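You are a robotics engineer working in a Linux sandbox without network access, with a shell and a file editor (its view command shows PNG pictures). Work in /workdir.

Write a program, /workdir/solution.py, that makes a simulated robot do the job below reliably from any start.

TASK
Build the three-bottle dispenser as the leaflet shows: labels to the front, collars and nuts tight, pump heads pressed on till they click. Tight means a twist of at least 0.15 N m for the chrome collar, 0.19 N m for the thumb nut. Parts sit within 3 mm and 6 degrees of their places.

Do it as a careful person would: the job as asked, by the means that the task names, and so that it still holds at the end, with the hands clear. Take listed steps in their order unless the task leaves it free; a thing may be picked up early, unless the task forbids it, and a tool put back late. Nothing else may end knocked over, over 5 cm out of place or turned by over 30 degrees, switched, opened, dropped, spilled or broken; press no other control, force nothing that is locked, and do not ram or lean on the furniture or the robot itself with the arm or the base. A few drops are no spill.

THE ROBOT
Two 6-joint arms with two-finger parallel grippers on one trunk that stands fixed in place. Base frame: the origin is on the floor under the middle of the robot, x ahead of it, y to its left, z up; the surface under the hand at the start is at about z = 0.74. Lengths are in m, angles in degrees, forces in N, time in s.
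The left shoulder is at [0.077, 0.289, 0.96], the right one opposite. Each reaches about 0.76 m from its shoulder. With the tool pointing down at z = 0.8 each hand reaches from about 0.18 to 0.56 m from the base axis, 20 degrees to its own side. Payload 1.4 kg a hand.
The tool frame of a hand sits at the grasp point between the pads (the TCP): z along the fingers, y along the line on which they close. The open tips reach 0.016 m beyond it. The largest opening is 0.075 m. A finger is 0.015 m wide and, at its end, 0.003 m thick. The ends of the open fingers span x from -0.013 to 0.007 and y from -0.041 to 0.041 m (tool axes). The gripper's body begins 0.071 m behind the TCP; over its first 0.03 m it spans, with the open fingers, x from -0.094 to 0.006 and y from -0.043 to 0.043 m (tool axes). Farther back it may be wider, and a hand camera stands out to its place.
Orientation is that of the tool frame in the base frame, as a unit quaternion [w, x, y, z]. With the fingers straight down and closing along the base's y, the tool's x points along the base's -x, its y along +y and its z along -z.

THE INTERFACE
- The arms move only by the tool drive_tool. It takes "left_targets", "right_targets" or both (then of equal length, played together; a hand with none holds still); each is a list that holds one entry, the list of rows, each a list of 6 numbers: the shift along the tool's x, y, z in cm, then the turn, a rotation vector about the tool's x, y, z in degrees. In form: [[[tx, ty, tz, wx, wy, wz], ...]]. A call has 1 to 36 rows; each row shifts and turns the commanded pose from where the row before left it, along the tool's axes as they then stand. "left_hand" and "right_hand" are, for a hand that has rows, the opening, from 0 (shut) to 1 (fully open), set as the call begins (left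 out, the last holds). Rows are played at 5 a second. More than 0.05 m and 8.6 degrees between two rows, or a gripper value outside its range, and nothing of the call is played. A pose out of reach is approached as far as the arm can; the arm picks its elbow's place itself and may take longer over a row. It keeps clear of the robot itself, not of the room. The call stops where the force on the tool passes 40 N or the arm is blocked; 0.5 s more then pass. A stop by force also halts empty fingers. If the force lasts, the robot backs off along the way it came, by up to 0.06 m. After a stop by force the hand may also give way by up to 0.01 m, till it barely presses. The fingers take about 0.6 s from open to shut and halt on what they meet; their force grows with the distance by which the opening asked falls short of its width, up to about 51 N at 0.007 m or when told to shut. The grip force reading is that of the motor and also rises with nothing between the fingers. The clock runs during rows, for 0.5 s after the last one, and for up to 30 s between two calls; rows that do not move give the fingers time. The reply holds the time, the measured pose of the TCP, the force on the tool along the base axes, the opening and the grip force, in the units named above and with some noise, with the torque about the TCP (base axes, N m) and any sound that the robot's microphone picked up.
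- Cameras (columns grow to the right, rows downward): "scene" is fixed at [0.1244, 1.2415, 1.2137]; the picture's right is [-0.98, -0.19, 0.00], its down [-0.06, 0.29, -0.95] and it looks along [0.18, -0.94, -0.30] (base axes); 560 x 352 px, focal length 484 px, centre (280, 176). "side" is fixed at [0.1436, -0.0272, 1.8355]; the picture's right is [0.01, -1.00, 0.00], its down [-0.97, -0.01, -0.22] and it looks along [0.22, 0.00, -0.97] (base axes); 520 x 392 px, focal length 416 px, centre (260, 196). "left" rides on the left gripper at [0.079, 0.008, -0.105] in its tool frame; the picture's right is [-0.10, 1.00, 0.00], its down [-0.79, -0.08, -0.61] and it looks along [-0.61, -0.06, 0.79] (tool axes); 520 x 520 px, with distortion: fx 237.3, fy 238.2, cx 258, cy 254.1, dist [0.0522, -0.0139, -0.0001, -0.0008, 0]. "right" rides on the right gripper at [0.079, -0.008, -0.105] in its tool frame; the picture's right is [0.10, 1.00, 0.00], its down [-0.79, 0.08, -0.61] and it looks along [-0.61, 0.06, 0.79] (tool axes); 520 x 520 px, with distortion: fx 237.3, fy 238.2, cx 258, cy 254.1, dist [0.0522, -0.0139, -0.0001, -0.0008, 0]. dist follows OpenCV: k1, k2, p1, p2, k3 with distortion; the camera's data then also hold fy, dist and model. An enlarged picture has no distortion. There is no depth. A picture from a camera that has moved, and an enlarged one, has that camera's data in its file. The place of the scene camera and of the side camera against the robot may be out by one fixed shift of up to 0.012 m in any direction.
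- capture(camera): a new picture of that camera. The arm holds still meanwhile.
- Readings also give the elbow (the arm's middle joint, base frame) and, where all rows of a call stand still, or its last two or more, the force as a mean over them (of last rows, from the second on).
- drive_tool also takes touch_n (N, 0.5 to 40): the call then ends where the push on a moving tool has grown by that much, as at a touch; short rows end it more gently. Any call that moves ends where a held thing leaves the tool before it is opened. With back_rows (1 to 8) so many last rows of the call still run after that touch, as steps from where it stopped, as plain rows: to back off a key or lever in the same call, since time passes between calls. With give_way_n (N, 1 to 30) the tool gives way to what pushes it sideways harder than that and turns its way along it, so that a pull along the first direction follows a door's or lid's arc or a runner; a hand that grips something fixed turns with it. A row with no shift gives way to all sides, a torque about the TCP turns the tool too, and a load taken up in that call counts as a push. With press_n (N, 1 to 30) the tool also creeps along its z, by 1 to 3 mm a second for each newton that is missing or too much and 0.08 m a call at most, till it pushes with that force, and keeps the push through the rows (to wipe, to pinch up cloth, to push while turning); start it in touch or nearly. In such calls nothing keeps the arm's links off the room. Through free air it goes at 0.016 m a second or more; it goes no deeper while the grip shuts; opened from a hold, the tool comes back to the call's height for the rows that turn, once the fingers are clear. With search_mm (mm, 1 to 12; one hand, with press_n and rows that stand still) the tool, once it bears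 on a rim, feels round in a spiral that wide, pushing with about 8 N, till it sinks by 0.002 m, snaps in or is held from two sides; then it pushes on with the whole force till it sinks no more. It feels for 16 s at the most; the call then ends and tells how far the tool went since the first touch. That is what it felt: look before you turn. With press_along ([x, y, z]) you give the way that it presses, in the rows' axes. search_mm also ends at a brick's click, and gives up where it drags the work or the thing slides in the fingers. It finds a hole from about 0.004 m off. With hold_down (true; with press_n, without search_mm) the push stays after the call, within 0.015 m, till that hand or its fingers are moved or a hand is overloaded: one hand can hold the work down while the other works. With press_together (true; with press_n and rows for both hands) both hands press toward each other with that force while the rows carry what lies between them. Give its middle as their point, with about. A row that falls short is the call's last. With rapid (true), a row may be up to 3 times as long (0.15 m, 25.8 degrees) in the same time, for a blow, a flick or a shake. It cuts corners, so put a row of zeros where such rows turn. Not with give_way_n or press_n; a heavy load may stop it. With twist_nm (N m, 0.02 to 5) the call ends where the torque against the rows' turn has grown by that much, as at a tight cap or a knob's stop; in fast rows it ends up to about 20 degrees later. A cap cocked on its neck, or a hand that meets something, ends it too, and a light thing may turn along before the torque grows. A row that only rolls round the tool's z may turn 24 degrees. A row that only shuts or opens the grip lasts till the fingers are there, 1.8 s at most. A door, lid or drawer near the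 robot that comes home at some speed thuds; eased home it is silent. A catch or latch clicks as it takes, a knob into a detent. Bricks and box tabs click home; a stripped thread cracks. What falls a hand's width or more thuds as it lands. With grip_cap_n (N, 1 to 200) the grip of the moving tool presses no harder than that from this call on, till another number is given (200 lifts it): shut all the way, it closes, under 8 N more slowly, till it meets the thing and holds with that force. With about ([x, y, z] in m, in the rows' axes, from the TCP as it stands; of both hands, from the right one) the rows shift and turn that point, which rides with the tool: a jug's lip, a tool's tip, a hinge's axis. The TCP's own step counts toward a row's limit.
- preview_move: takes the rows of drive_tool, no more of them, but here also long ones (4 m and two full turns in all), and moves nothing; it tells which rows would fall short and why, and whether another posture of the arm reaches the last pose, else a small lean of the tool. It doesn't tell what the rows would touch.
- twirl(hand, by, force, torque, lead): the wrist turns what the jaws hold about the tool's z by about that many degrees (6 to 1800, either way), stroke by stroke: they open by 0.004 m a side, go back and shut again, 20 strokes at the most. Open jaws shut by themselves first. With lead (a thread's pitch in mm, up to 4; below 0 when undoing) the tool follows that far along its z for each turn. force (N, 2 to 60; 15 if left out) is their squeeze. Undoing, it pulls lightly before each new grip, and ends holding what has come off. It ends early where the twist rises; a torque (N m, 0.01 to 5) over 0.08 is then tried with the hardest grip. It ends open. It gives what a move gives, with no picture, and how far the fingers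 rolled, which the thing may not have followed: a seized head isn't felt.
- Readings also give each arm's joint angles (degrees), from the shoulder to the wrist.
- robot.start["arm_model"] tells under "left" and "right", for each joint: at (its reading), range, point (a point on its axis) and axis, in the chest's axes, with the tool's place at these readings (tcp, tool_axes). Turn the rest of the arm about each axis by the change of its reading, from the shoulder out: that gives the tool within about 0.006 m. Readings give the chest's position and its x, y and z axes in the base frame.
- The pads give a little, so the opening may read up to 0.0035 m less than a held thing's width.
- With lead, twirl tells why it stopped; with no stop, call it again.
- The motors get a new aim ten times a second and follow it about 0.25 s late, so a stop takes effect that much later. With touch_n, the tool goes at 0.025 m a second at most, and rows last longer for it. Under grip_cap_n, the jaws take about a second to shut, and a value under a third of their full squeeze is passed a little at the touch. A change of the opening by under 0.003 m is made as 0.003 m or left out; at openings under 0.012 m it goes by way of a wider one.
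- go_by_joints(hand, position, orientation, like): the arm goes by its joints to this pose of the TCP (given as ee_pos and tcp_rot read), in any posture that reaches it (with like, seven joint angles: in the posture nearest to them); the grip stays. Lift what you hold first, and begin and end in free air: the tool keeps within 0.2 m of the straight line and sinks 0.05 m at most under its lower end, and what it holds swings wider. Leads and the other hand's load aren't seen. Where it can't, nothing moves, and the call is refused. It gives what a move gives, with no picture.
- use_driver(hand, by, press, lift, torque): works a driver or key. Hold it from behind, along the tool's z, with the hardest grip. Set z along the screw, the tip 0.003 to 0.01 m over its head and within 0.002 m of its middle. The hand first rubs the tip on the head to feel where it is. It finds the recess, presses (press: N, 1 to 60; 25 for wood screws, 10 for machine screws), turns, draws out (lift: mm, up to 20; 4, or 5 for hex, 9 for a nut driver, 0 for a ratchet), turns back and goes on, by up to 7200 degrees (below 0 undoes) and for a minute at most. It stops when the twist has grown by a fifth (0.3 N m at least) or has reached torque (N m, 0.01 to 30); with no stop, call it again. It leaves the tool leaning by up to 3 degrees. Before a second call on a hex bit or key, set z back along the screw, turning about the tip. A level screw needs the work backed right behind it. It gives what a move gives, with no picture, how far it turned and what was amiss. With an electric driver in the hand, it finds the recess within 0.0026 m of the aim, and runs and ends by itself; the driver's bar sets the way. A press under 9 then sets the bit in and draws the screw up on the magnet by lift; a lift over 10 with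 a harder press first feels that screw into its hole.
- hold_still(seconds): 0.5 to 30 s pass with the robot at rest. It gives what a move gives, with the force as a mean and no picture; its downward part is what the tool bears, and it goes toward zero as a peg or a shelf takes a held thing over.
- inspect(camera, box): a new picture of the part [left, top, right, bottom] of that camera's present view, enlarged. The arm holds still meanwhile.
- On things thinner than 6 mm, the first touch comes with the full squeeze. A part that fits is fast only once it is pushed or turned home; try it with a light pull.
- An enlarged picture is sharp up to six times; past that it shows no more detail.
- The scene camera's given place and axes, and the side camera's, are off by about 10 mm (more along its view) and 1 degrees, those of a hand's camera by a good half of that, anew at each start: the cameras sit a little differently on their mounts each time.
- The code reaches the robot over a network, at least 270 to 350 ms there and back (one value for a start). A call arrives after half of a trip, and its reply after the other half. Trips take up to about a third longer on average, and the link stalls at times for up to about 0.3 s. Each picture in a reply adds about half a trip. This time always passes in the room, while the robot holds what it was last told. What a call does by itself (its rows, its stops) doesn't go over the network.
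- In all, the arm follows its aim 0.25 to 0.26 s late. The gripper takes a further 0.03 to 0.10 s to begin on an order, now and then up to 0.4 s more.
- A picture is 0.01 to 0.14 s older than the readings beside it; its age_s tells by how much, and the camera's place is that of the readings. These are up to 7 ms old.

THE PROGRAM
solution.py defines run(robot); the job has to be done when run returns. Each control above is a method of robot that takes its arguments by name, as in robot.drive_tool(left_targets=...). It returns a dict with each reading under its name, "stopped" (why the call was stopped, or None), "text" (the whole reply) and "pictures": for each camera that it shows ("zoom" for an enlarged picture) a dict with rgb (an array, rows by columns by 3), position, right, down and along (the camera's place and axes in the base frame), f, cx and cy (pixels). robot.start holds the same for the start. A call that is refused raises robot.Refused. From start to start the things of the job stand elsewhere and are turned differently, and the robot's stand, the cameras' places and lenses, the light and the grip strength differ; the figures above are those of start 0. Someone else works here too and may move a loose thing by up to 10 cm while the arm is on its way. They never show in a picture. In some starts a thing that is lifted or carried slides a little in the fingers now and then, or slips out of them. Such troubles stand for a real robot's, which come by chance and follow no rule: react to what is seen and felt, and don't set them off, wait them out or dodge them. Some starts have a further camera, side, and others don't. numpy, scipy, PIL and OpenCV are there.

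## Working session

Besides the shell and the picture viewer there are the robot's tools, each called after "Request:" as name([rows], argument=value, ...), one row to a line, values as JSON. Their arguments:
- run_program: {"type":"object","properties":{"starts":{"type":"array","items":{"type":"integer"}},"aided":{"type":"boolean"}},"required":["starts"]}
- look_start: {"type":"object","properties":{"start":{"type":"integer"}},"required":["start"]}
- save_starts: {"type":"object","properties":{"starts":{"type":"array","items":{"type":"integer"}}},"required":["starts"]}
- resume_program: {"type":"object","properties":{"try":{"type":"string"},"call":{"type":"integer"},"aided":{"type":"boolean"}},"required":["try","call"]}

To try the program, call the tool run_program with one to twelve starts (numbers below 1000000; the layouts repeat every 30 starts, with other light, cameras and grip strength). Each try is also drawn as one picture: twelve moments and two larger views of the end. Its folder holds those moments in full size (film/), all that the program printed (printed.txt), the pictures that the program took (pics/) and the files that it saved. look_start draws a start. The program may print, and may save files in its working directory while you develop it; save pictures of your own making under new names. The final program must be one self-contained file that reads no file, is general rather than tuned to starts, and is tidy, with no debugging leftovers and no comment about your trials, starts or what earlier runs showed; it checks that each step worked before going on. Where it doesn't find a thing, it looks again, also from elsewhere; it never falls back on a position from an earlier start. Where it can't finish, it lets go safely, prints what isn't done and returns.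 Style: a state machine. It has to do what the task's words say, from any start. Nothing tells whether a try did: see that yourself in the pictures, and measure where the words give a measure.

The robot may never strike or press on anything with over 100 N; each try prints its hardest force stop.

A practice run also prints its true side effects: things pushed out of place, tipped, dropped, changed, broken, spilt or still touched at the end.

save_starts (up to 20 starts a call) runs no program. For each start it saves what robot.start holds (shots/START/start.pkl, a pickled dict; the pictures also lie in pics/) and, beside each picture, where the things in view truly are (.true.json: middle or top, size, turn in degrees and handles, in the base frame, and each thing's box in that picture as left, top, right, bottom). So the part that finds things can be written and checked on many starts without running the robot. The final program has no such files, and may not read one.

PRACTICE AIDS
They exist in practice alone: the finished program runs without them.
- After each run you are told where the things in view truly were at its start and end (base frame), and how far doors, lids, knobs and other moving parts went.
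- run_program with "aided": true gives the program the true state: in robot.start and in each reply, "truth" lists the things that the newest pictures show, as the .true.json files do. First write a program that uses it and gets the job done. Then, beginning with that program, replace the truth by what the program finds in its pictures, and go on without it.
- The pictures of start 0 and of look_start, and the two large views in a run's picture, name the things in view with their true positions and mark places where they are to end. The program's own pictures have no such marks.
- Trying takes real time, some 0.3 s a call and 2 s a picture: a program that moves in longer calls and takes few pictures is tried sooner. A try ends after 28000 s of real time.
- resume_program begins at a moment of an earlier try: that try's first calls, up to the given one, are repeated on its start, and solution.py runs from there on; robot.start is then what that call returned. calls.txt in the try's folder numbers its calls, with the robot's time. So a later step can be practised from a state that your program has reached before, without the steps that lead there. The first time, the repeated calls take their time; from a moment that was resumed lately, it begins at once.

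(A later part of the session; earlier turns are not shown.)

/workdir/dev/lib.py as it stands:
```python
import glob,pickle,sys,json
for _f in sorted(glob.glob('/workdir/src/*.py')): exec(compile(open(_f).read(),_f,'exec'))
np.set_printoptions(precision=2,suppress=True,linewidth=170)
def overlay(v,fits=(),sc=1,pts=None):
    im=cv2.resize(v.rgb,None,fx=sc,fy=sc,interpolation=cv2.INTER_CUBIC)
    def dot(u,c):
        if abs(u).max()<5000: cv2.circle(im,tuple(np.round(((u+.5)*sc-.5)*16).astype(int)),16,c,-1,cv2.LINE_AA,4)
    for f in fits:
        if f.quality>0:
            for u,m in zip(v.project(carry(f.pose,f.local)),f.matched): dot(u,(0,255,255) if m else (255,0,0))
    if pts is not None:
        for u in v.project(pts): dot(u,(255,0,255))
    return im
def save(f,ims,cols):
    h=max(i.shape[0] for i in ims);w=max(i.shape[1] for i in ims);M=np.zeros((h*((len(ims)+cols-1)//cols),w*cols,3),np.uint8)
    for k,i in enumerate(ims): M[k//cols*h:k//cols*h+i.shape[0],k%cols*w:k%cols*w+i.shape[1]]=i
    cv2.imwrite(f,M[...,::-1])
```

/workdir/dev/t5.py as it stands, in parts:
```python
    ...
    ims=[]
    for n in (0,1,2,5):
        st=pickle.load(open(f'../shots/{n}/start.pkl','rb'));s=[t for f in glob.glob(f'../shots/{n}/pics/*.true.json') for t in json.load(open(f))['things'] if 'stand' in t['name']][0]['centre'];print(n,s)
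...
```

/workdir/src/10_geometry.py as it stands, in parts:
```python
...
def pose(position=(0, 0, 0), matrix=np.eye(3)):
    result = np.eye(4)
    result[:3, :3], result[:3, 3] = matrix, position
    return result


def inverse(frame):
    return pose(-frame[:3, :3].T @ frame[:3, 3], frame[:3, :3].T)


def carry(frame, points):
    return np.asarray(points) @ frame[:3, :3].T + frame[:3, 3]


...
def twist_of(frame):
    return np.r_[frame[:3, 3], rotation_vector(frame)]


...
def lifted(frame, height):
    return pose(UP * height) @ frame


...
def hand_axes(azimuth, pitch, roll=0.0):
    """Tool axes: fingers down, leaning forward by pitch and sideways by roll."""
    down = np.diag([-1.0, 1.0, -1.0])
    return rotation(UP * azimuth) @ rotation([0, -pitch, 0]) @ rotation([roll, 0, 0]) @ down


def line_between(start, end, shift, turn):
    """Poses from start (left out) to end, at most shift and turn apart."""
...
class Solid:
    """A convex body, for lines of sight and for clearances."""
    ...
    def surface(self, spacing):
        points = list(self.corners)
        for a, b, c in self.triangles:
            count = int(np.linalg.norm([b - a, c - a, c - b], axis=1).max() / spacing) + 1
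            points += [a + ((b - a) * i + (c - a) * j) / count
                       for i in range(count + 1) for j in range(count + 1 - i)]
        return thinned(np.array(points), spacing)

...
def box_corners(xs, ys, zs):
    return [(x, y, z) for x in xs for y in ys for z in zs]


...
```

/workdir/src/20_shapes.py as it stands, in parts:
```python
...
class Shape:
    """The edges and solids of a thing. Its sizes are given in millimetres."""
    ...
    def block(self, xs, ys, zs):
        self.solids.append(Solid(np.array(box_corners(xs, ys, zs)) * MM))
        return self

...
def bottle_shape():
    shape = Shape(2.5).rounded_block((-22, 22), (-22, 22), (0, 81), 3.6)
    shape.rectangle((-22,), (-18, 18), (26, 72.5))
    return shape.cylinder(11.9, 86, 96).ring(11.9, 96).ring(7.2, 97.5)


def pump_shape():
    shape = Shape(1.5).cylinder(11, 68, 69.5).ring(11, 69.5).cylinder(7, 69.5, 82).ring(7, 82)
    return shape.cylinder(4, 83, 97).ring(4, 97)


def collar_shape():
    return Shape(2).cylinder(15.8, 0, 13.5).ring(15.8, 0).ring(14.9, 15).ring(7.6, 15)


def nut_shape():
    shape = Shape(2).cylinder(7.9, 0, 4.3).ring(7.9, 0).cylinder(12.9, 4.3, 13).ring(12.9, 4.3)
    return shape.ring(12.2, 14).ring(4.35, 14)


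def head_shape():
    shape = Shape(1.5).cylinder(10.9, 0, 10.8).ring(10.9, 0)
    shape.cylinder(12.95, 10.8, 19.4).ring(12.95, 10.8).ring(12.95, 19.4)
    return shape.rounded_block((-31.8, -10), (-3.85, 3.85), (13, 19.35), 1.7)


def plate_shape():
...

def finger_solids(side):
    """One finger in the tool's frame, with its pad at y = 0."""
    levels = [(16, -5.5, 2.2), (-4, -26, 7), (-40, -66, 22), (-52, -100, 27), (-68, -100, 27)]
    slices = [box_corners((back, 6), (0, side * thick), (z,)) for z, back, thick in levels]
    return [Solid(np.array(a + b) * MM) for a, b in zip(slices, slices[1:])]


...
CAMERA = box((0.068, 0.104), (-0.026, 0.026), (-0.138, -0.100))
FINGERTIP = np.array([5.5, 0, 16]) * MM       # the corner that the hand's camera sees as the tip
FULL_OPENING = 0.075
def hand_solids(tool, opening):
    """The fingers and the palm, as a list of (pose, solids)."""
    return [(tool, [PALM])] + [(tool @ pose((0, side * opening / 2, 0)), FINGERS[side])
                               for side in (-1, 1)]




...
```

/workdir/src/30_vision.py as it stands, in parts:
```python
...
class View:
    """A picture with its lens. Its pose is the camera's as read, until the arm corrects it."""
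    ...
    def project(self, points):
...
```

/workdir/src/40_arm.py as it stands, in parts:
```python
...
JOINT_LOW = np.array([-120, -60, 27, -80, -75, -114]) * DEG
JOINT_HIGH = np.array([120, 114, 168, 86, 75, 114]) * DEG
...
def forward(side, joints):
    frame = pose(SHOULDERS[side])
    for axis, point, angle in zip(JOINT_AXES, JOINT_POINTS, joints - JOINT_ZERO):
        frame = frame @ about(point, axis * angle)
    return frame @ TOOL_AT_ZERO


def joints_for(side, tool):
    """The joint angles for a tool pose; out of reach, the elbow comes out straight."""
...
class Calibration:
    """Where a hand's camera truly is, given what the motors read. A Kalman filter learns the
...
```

View /tmp/a.png

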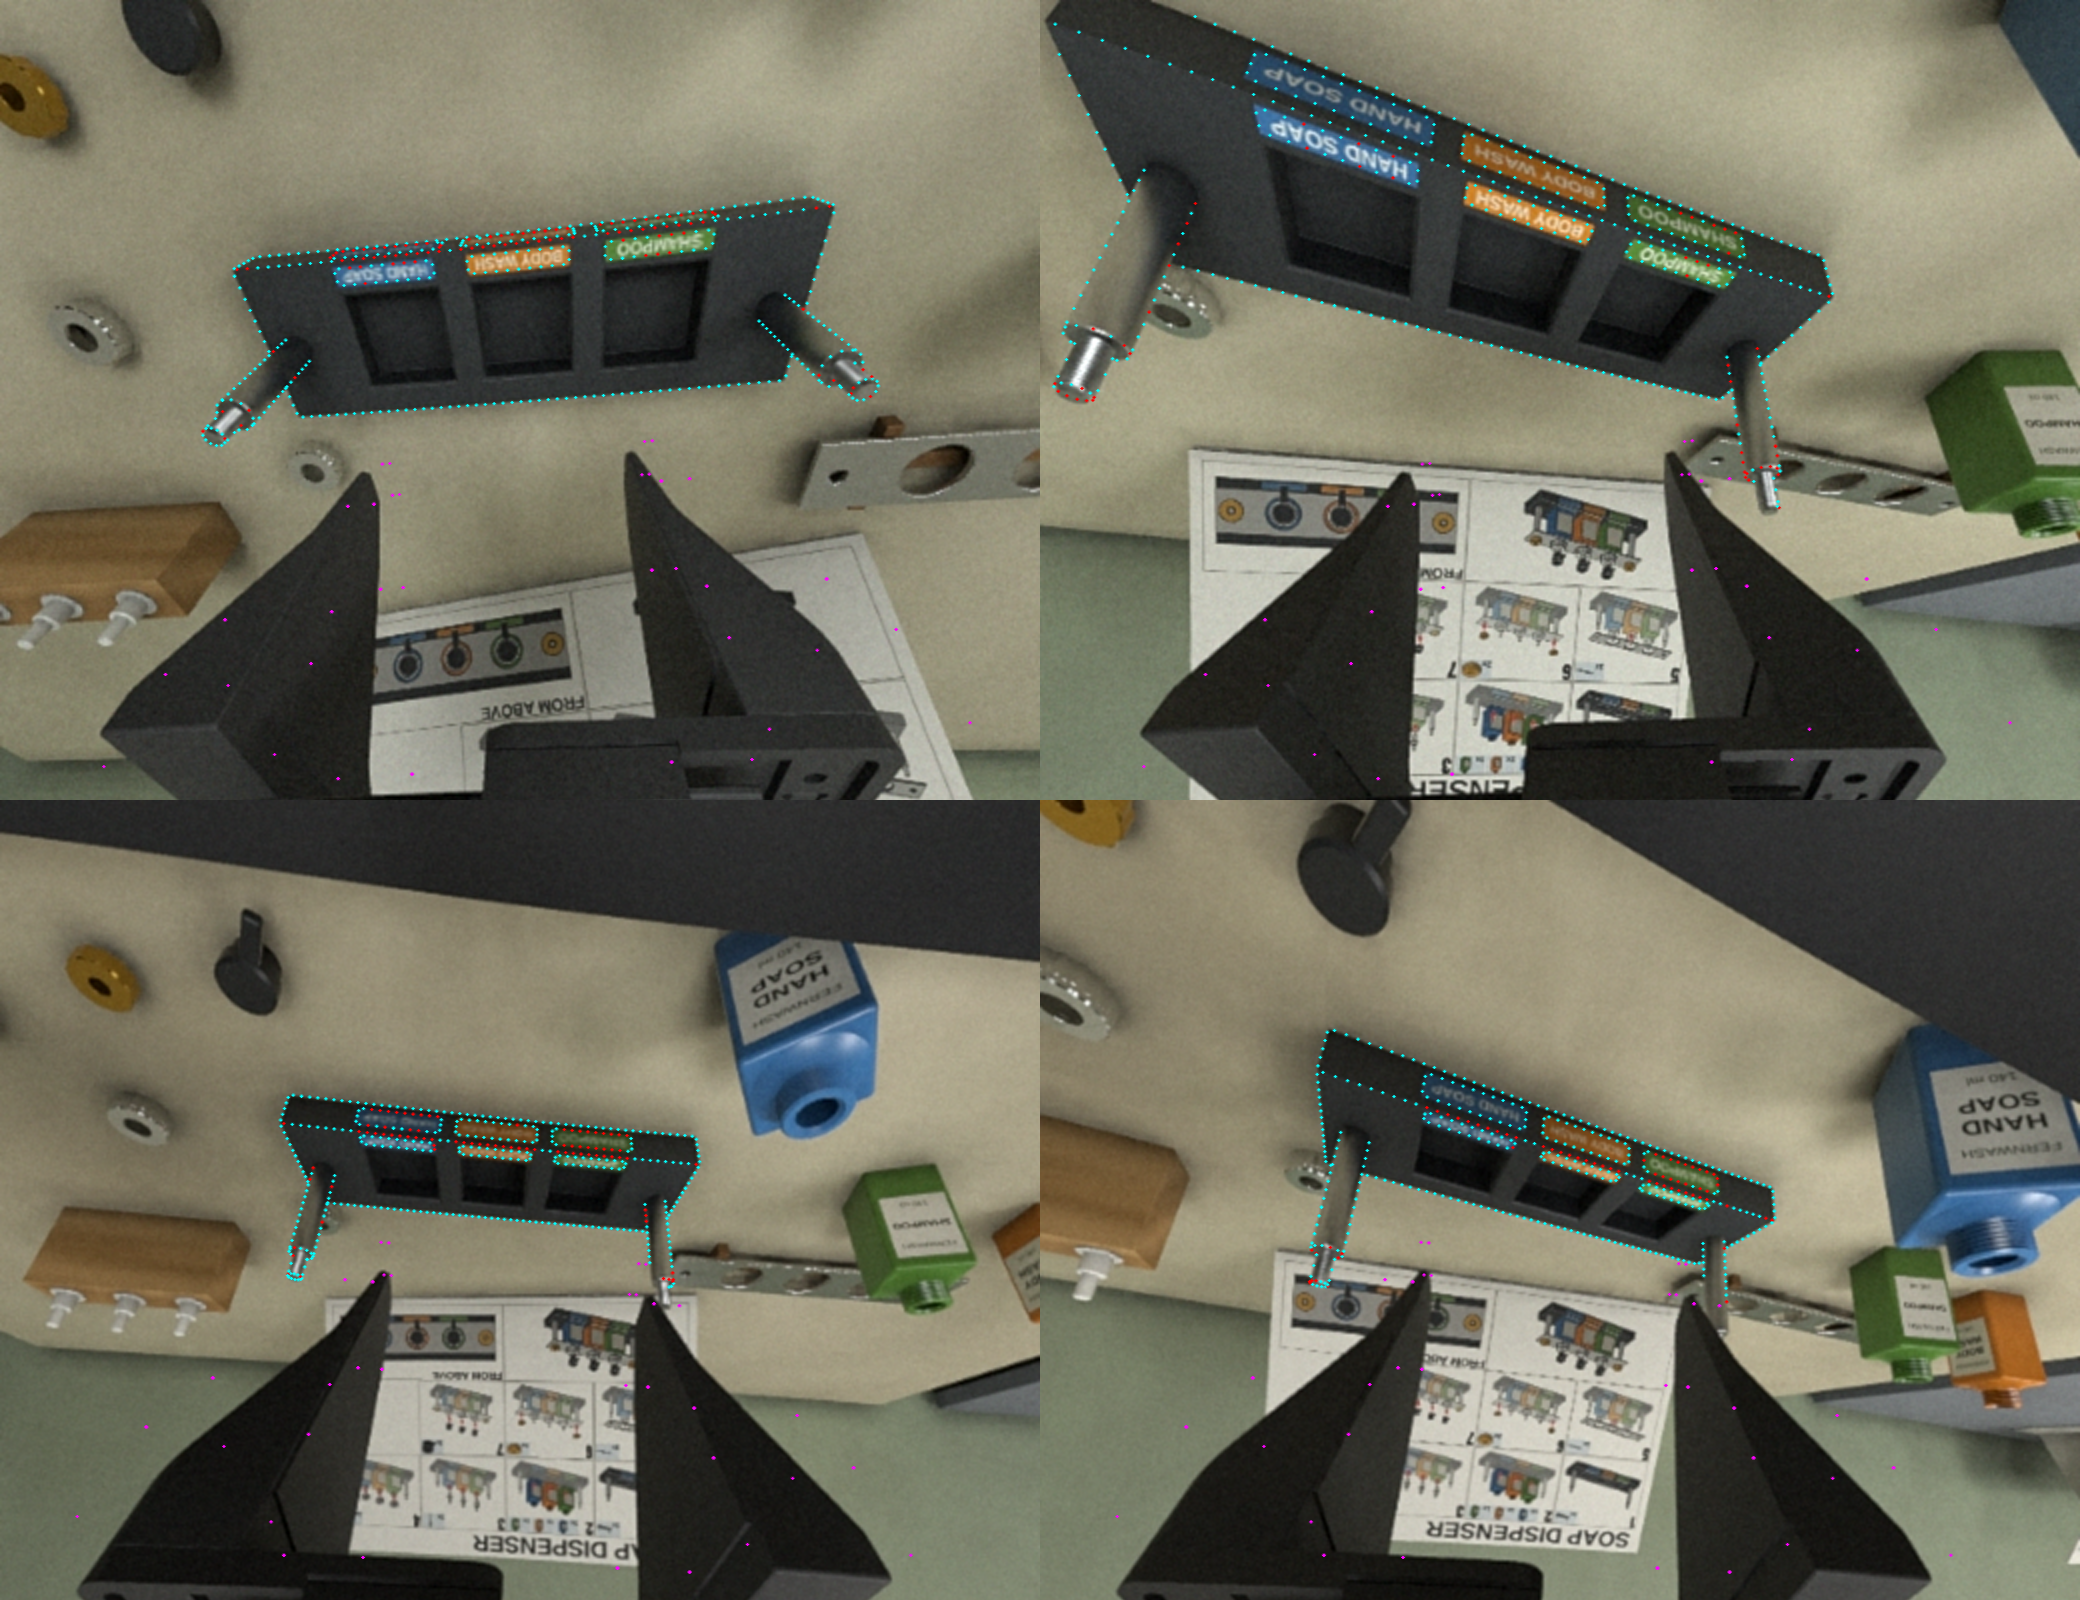

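```bash
cd /workdir/dev && sed -i 's/for n in (0,1,2,5):/for n in (0,1,4,5):/' t5.py && python3 t5.py
```

```text
0 [0.37, 0.05, 0.795]
1 [0.52, 0.05, 0.795]
4 [0.42, 0.1, 0.795]
5 [0.42, 0.05, 0.795]
```

View /tmp/a.png

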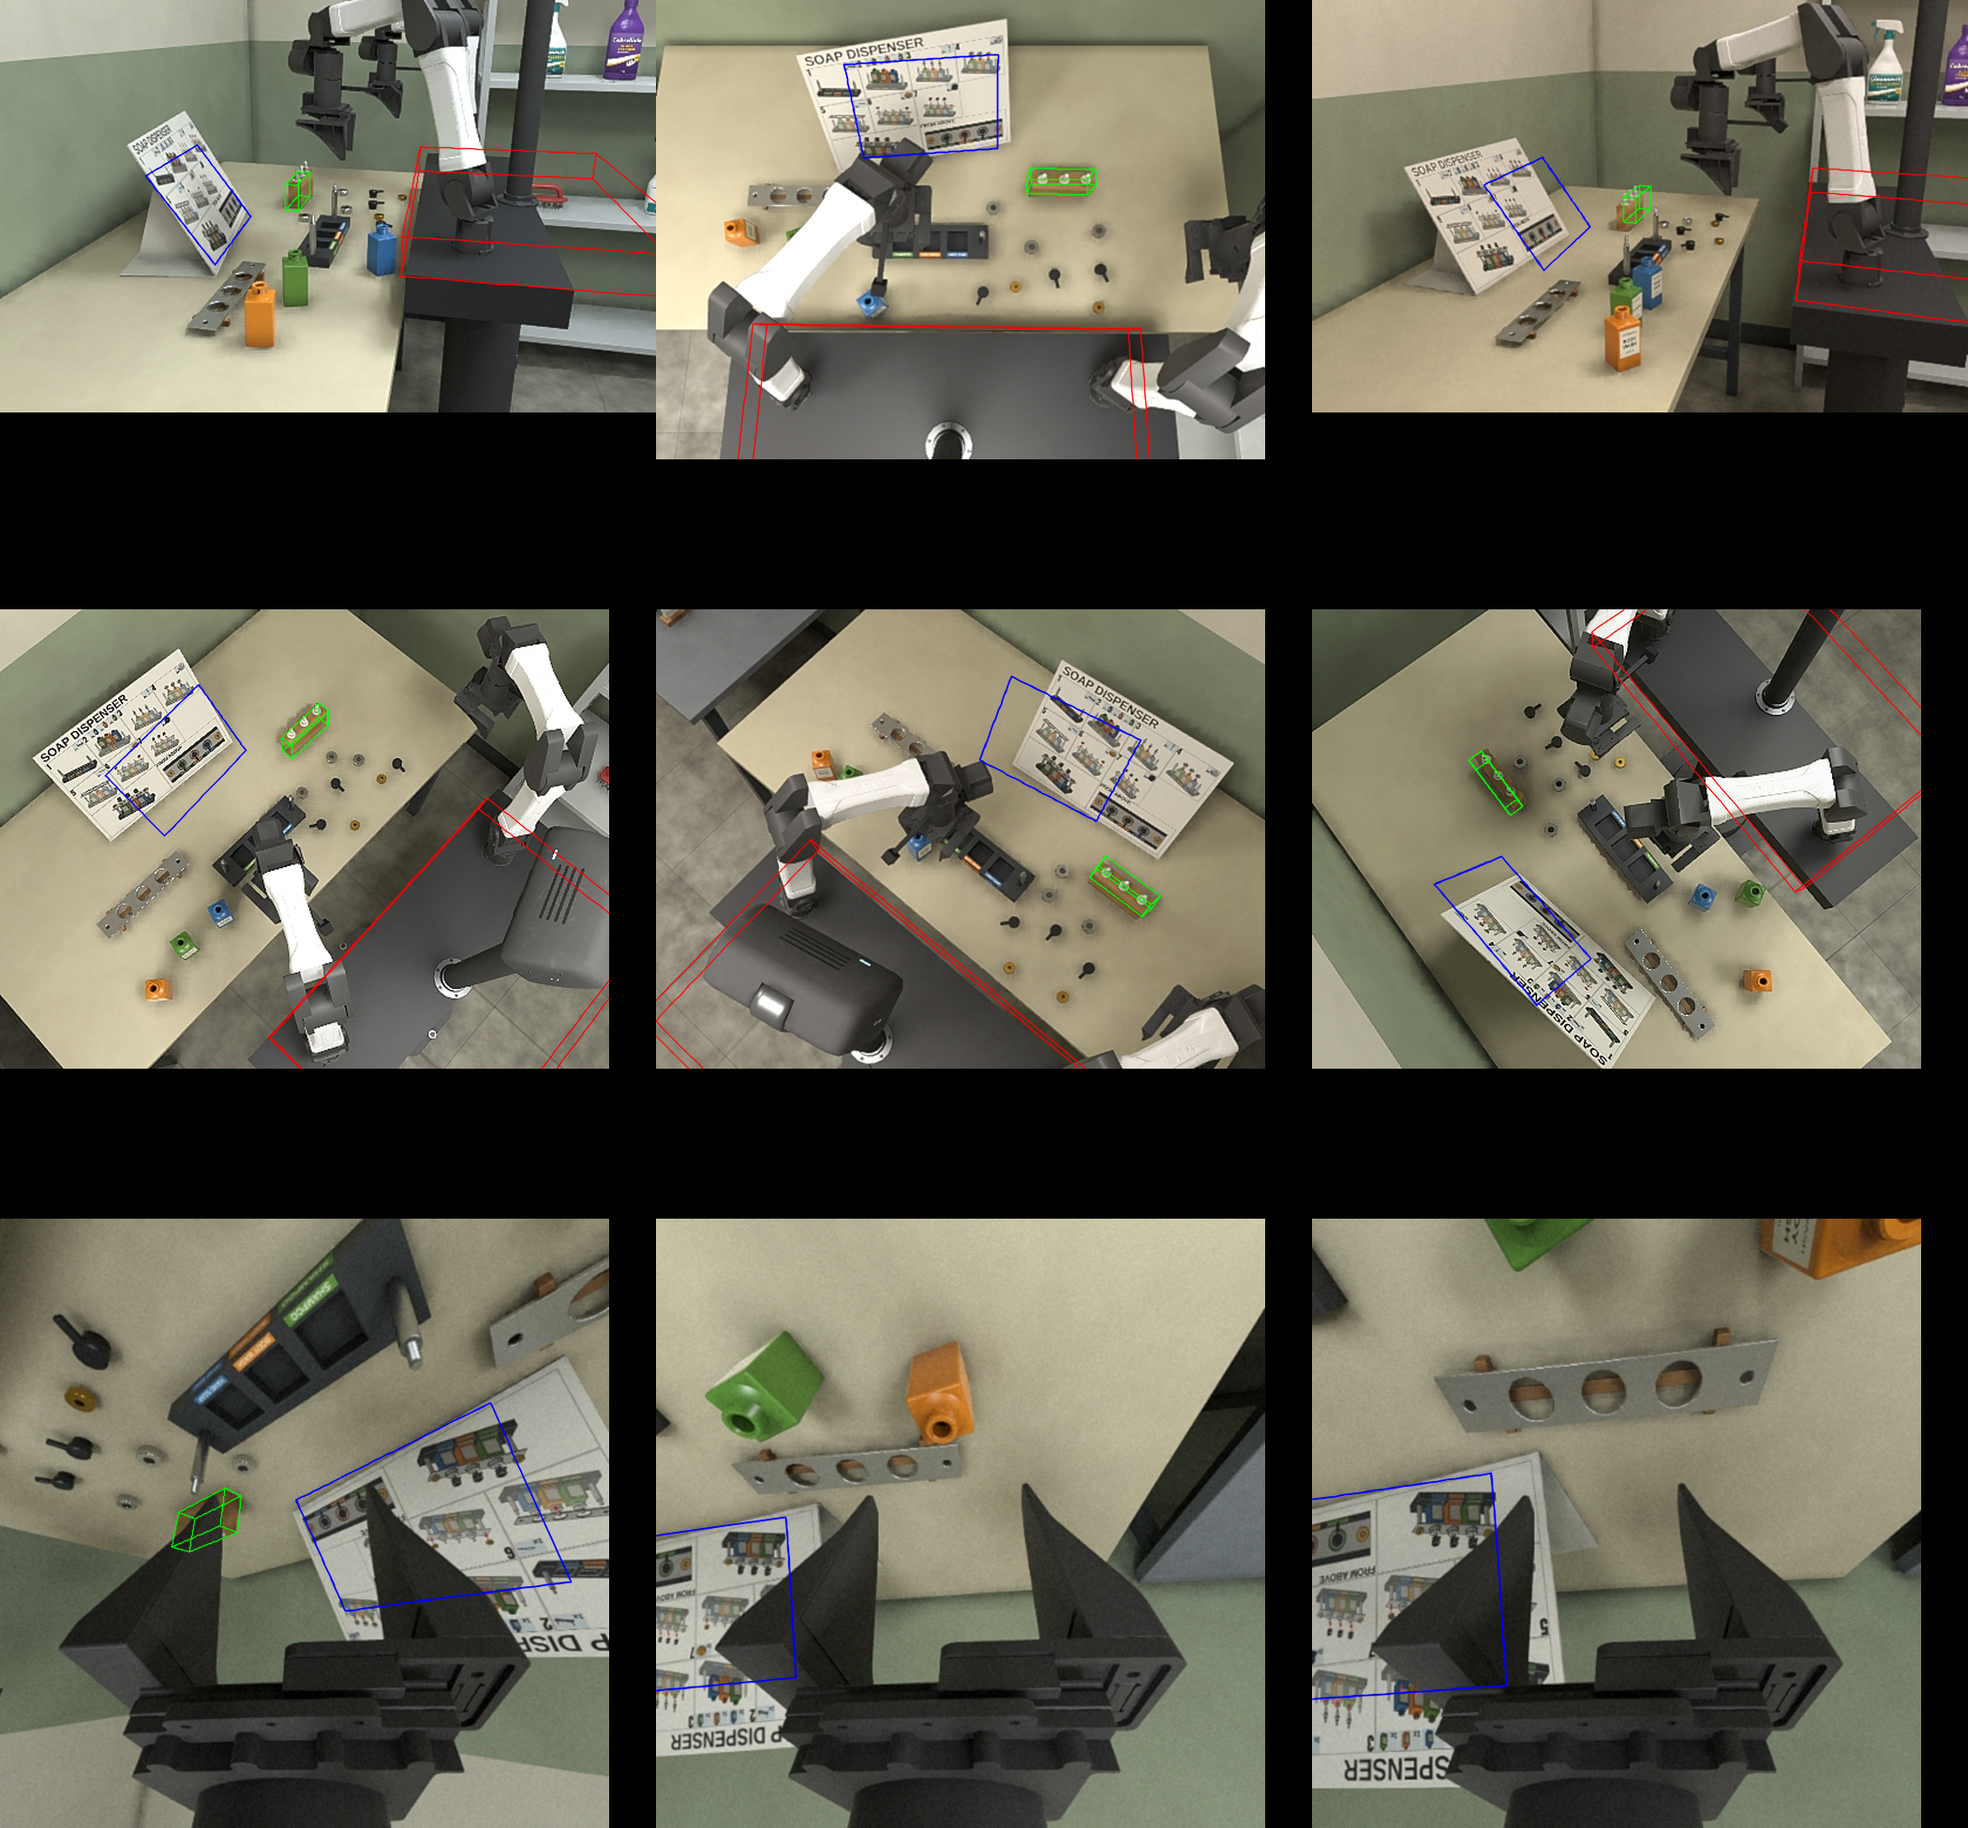

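```bash
cd /workdir
git init -q . 2>/dev/null; printf 'runs\nshots\nstart0\npics\n*.pkl\n' > .gitignore
git mv -k src/40_arm.py src/40_kinematics.py 2>/dev/null; [ -f src/40_arm.py ] && mv src/40_arm.py src/40_kinematics.py
cat > src/50_arm.py <<'E'
# ---------------------------------------------------------------------------------- arms

class Trouble(Exception):
    """A step did not work as it should."""


def strain(joints):
    """Grows as joints near their limits, and is infinite beyond them."""
    room = np.minimum(joints - JOINT_LOW, JOINT_HIGH - joints)
    return np.exp(-room / (10 * DEG)).sum() if room.min() > 2 * DEG else np.inf


class Arm:
    """Moves a hand to true poses, making up for the calibration and for the joints' friction."""

    FRICTION = np.array([0.1, 0.3, 0.25, 0.55, 0.4, 0.5]) * DEG     # how far a joint trails

    def __init__(self, robot, side):
        self.robot, self.side = robot, side
        self.trail = np.zeros(6)        # the way each joint last moved, from -1 to 1
        self.read(robot.start)
        camera = View(robot.start['pictures'][side]).pose
        self.calibration = Calibration(side, inverse(forward(side, self.joints)) @ camera)

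    def read(self, reply):
        turn = Rotation.from_quat(np.roll(reply[self.side + '_tcp_rot'], -1))
        self.joints = joints_for(self.side, pose(reply[self.side + '_ee_pos'], turn.as_matrix()))
        self.opening = reply[self.side + '_gripper_width']
        self.force = np.array(reply.get(self.side + '_mean force', reply[self.side + '_force']))
        self.torque = np.array(reply[self.side + '_wrist_torque'])
        self.stopped, self.text = reply.get('stopped'), reply.get('text', '')

    @property
    def tool(self):
        return self.calibration.tool(self.joints)

    def posture(self, tool):
        return self.calibration.joints(tool)

    def rows(self, path):
        command, last, rows = forward(self.side, self.joints + self.trail * self.FRICTION), self.joints, []
        for joints in path:
            self.trail = np.clip(self.trail + 3 * (joints - last) / self.FRICTION, -1, 1)
            target = forward(self.side, joints + self.trail * self.FRICTION)
            rows.append((twist_of(inverse(command) @ target) / np.repeat([0.01, DEG], 3)).tolist())
            command, last = target, joints
        return rows

    def follow(self, path, opening=None, rest=3, **options):
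        """Plays a list of postures and rests for some rows. Returns whether it was stopped."""
        rows = self.rows(path) + [[0.0] * 6] * rest
        if opening is not None:
            options[self.side + '_hand'] = float(min(opening / FULL_OPENING, 1))
        for first in range(0, len(rows), 36):
            options[self.side + '_targets'] = [rows[first:first + 36]]
            self.read(self.robot.drive_tool(**options))
            if self.stopped:
                self.trail[:] = 0
                return True
        return False

    def move(self, goal, stride=0.015, **options):
        """Goes straight to a pose. Returns whether it was stopped."""
        return self.follow([self.posture(tool)
                            for tool in line_between(self.tool, goal, stride, 5 * DEG)], **options)

    def settle(self, goal, tolerance=0.4 * MM, **options):
        """Goes straight to a pose, and corrects what is left."""
        for _ in range(3):
            if self.move(goal, **options):
                raise Trouble('the %s hand met something' % self.side)
            miss = twist_of(inverse(goal) @ self.tool)
            if np.linalg.norm(miss * np.repeat([1, 0.05], 3)) < tolerance:
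                return

    def grip(self, opening, force=200):
        self.follow([], opening, rest=7 if opening == 0 else 3, grip_cap_n=force)

    def look(self, points=None):
        """A picture from the hand's camera, enlarged on the points if there are any."""
        if points is None:
            self.lens = view = View(self.robot.capture(camera=self.side)['pictures'][self.side])
        else:
            self.lens.pose = self.calibration.camera(self.joints)
            pixels, size = self.lens.project(points), self.lens.size.min()
            half = np.clip(np.ptp(pixels, axis=0).max() * 0.56 + 10, size / 12, size / 2 - 1)
            middle = np.clip((pixels.min(0) + pixels.max(0)) / 2, half, size - half)
            frame = np.r_[middle - half, middle + half].astype(int).tolist()
            view = View(self.robot.inspect(camera=self.side, box=frame)['pictures']['zoom'])
        self.joints = joints_for(self.side, view.pose @ inverse(self.calibration.mount))
        return self.correct(view)

    def correct(self, view):
        view.pose = self.calibration.camera(self.joints)
        view.hand = hand_solids(self.tool, self.opening)
        return view


E
cat > src/60_world.py <<'E'
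# --------------------------------------------------------------------------------- world

class Kind:
    """How a kind of part is handled. Sizes are given in millimetres.

    width: across the grip; floor: the lowest that the fingers may reach on it; draw: how far it is
    lifted to come free; seat: its height on the stand; drop: its way down from where it is
    clear of everything to the seat; keyed: whether its yaw matters.
    """

    def __init__(self, name, shape, width, floor, draw, seat, drop, keyed=False):
        self.name, self.shape, self.keyed = name, shape, keyed
        self.width, self.floor, self.draw, self.seat, self.drop = np.array(
            [width, floor, draw, seat, drop]) * MM
        self.points = np.vstack([solid.surface(9 * MM) for solid in shape.solids])


BOTTLE = Kind('bottle', bottle_shape(), 23.8, 87.5, 30, 6, 18, keyed=True)
PUMP = Kind('pump', pump_shape(), 14, 71, 80, 36, 68)
COLLAR = Kind('collar', collar_shape(), 31.6, 2.5, 25, 92, 42)
PLATE = Kind('plate', plate_shape(), 50, -4, 30, 92, 42, keyed=True)
NUT = Kind('nut', nut_shape(), 25.8, 4, 25, 96, 14)
HEAD = Kind('head', head_shape(), 26, 8, 25, 122, 12, keyed=True)
PAD = np.array([-1, 0, 10]) * MM        # the point between the pads that meets a part's axis


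class Thing:
    def __init__(self, shape, frame, kind=None, colour=None):
        self.shape, self.pose, self.kind, self.colour = shape, frame, kind, colour
        corners = np.vstack([solid.corners for solid in shape.solids])
        self.low, self.high = corners.min(0), corners.max(0)

    def corners(self):
        return carry(self.pose, box_corners(*zip(self.low, self.high)))

    def gap(self, points):
        """The least distance to the points, as far as it is a small one."""
        local = carry(inverse(self.pose), points)
        local = local[((local > self.low - 0.04) & (local < self.high + 0.04)).all(1)]
        return min(solid.gap(local).min(initial=0.04) for solid in self.shape.solids)


def part(kind, frame, colour=None):
    return Thing(kind.shape, frame, kind, colour)


def crowding(points, things, scale):
    """Grows as the points come within some times scale of things or of the table."""
    gaps = np.array([thing.gap(points) for thing in things] + [points[:, 2].min() - TABLE + 2 * MM])
    return np.exp(-gaps / scale).sum() + 100 * np.sum(gaps < 0.5 * MM)


def grasp(kind, frame, azimuth, pitch, roll=0.0):
    """The tool's pose for holding a part that stands at this pose."""
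    axes = hand_axes(azimuth, pitch, roll)
    height = kind.floor + (6 * np.cos(pitch) + 7 * np.sin(pitch)) * MM
    return pose(carry(frame, UP * height) - axes @ PAD, axes)


def viewpoint(target, axes, forward_angle, side_angle, reach):
    """The tool's pose from which its camera sees the target at these angles from the fingers."""
    sight = np.array([-np.tan(forward_angle), np.tan(side_angle), 1])
    return pose(target - axes @ (EYE + reach * sight / np.linalg.norm(sight)), axes)


def postures_between(side, start, end):
    """Postures from start (left out) to end, each within one row of the one before."""
    middle = forward(side, (start + end) / 2)
    way = sum(np.abs(twist_of(inverse(middle) @ forward(side, joints))) for joints in (start, end))
    count = int(max(np.linalg.norm(way[:3]) / 0.025, np.linalg.norm(way[3:]) / (5.5 * DEG))) + 1
    return list(np.linspace(start, end, count + 1)[1:])


def route(arm, goal, points, things):
    """The postures that take the hand, and what it holds, to a pose by a low, clear way."""
    start, best = arm.tool, (np.inf, None)
    higher = max(start[2, 3], goal[2, 3])
    for height in (0, higher, higher + 0.03, higher + 0.06, higher + 0.1, higher + 0.15):
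        stops = [arm.joints]
        for tool in (start, goal):
            if height > tool[2, 3] + 0.005:
                stops.append(np.clip(arm.posture(lifted(tool, height - tool[2, 3])),
                                     JOINT_LOW + 6 * DEG, JOINT_HIGH - 6 * DEG))
        stops.append(arm.posture(goal))
        path = sum((postures_between(arm.side, *pair) for pair in zip(stops, stops[1:])), [])
        checked = np.vstack([path, (np.array([arm.joints] + path[:-1]) + path) / 2])
        cost = 0.01 * len(path) + sum(
            crowding(carry(arm.calibration.tool(joints), points), things, 8 * MM)
            for joints in checked)
        best = min(best, (cost, path), key=lambda option: option[0])
        if best[0] < 0.01 * len(path) + 0.05:
            break
    if best[0] >= 100:
        raise Trouble('no clear way for the %s hand' % arm.side)
    return best[1]


E
python3 - <<'E'
s=open('/workdir/src/20_shapes.py').read()
s=s.replace("FINGERTIP =","EYE = np.array([0.079, 0, -0.105])\nFINGERTIP =")
s=s.replace('''def finger_solids''','''DECK = Shape(5).block((-200, 165), (-430, 430), (700, 825))
RACK = Shape(5).block((-24, 24), (-32, 32), (-6, 67))       # around one pump
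EASEL = Shape(5)                                            # where the leaflet may lean
EASEL.solids.append(Solid(np.array(box_corners((170, 500), (-300, 300), (0,))
                                   + box_corners((330, 500), (-300, 300), (280,))) * MM))


def finger_solids''')
open('/workdir/src/20_shapes.py','w').write(s)
E
head -5 runs/005_start0/calls.txt; tail -3 runs/005_start0/calls.txt | cut -c1-300; python3 -c "
import pickle
L=pickle.load(open('runs/005_start0/log.pkl','rb'));print(L[1]['r'].keys(),L[1]['r']['left_tcp_rot'],L[1]['r']['left_ee_pos'],L[1]['r']['left_wrist_torque'],{k:v for k,v in L[1]['pic'].items() if k!='rgb'})"
```

```text
1 2.5 s drive_tool
2 4.6 s drive_tool
3 6.6 s drive_tool
4 8.4 s drive_tool
5 10.5 s drive_tool
75 144.2 s drive_tool
76 144.5 s capture
77 145.0 s inspect
dict_keys(['stopped', 'time', 'left_ee_pos', 'left_tcp_rot', 'left_force', 'left_mean force', 'left_wrist_torque', 'left_gripper_width', 'left_finger_force', 'left_joint angles', 'left_elbow', 'right_ee_pos', 'right_tcp_rot', 'right_force', 'right_mean force', 'right_wrist_torque', 'right_gripper_width', 'right_finger_force', 'right_joint angles', 'right_elbow', "left joints allow a turn about the tool's z of", 'chest position', 'chest axes', 'truth']) [-0.003, -0.003, 1.0, 0.0] [0.2989, 0.5489, 0.8611] [0.02, 0.02, 0.04] {'position': array([0.2211, 0.5556, 0.966 ]), 'right': array([0.0919, 0.9957, 0.0012]), 'down': array([ 0.7905, -0.0737,  0.6079]), 'along': array([ 0.6055, -0.0549, -0.794 ]), 'f': 567.3, 'cx': 254.9, 'cy': 176.8, 'age_s': 0.036}
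```

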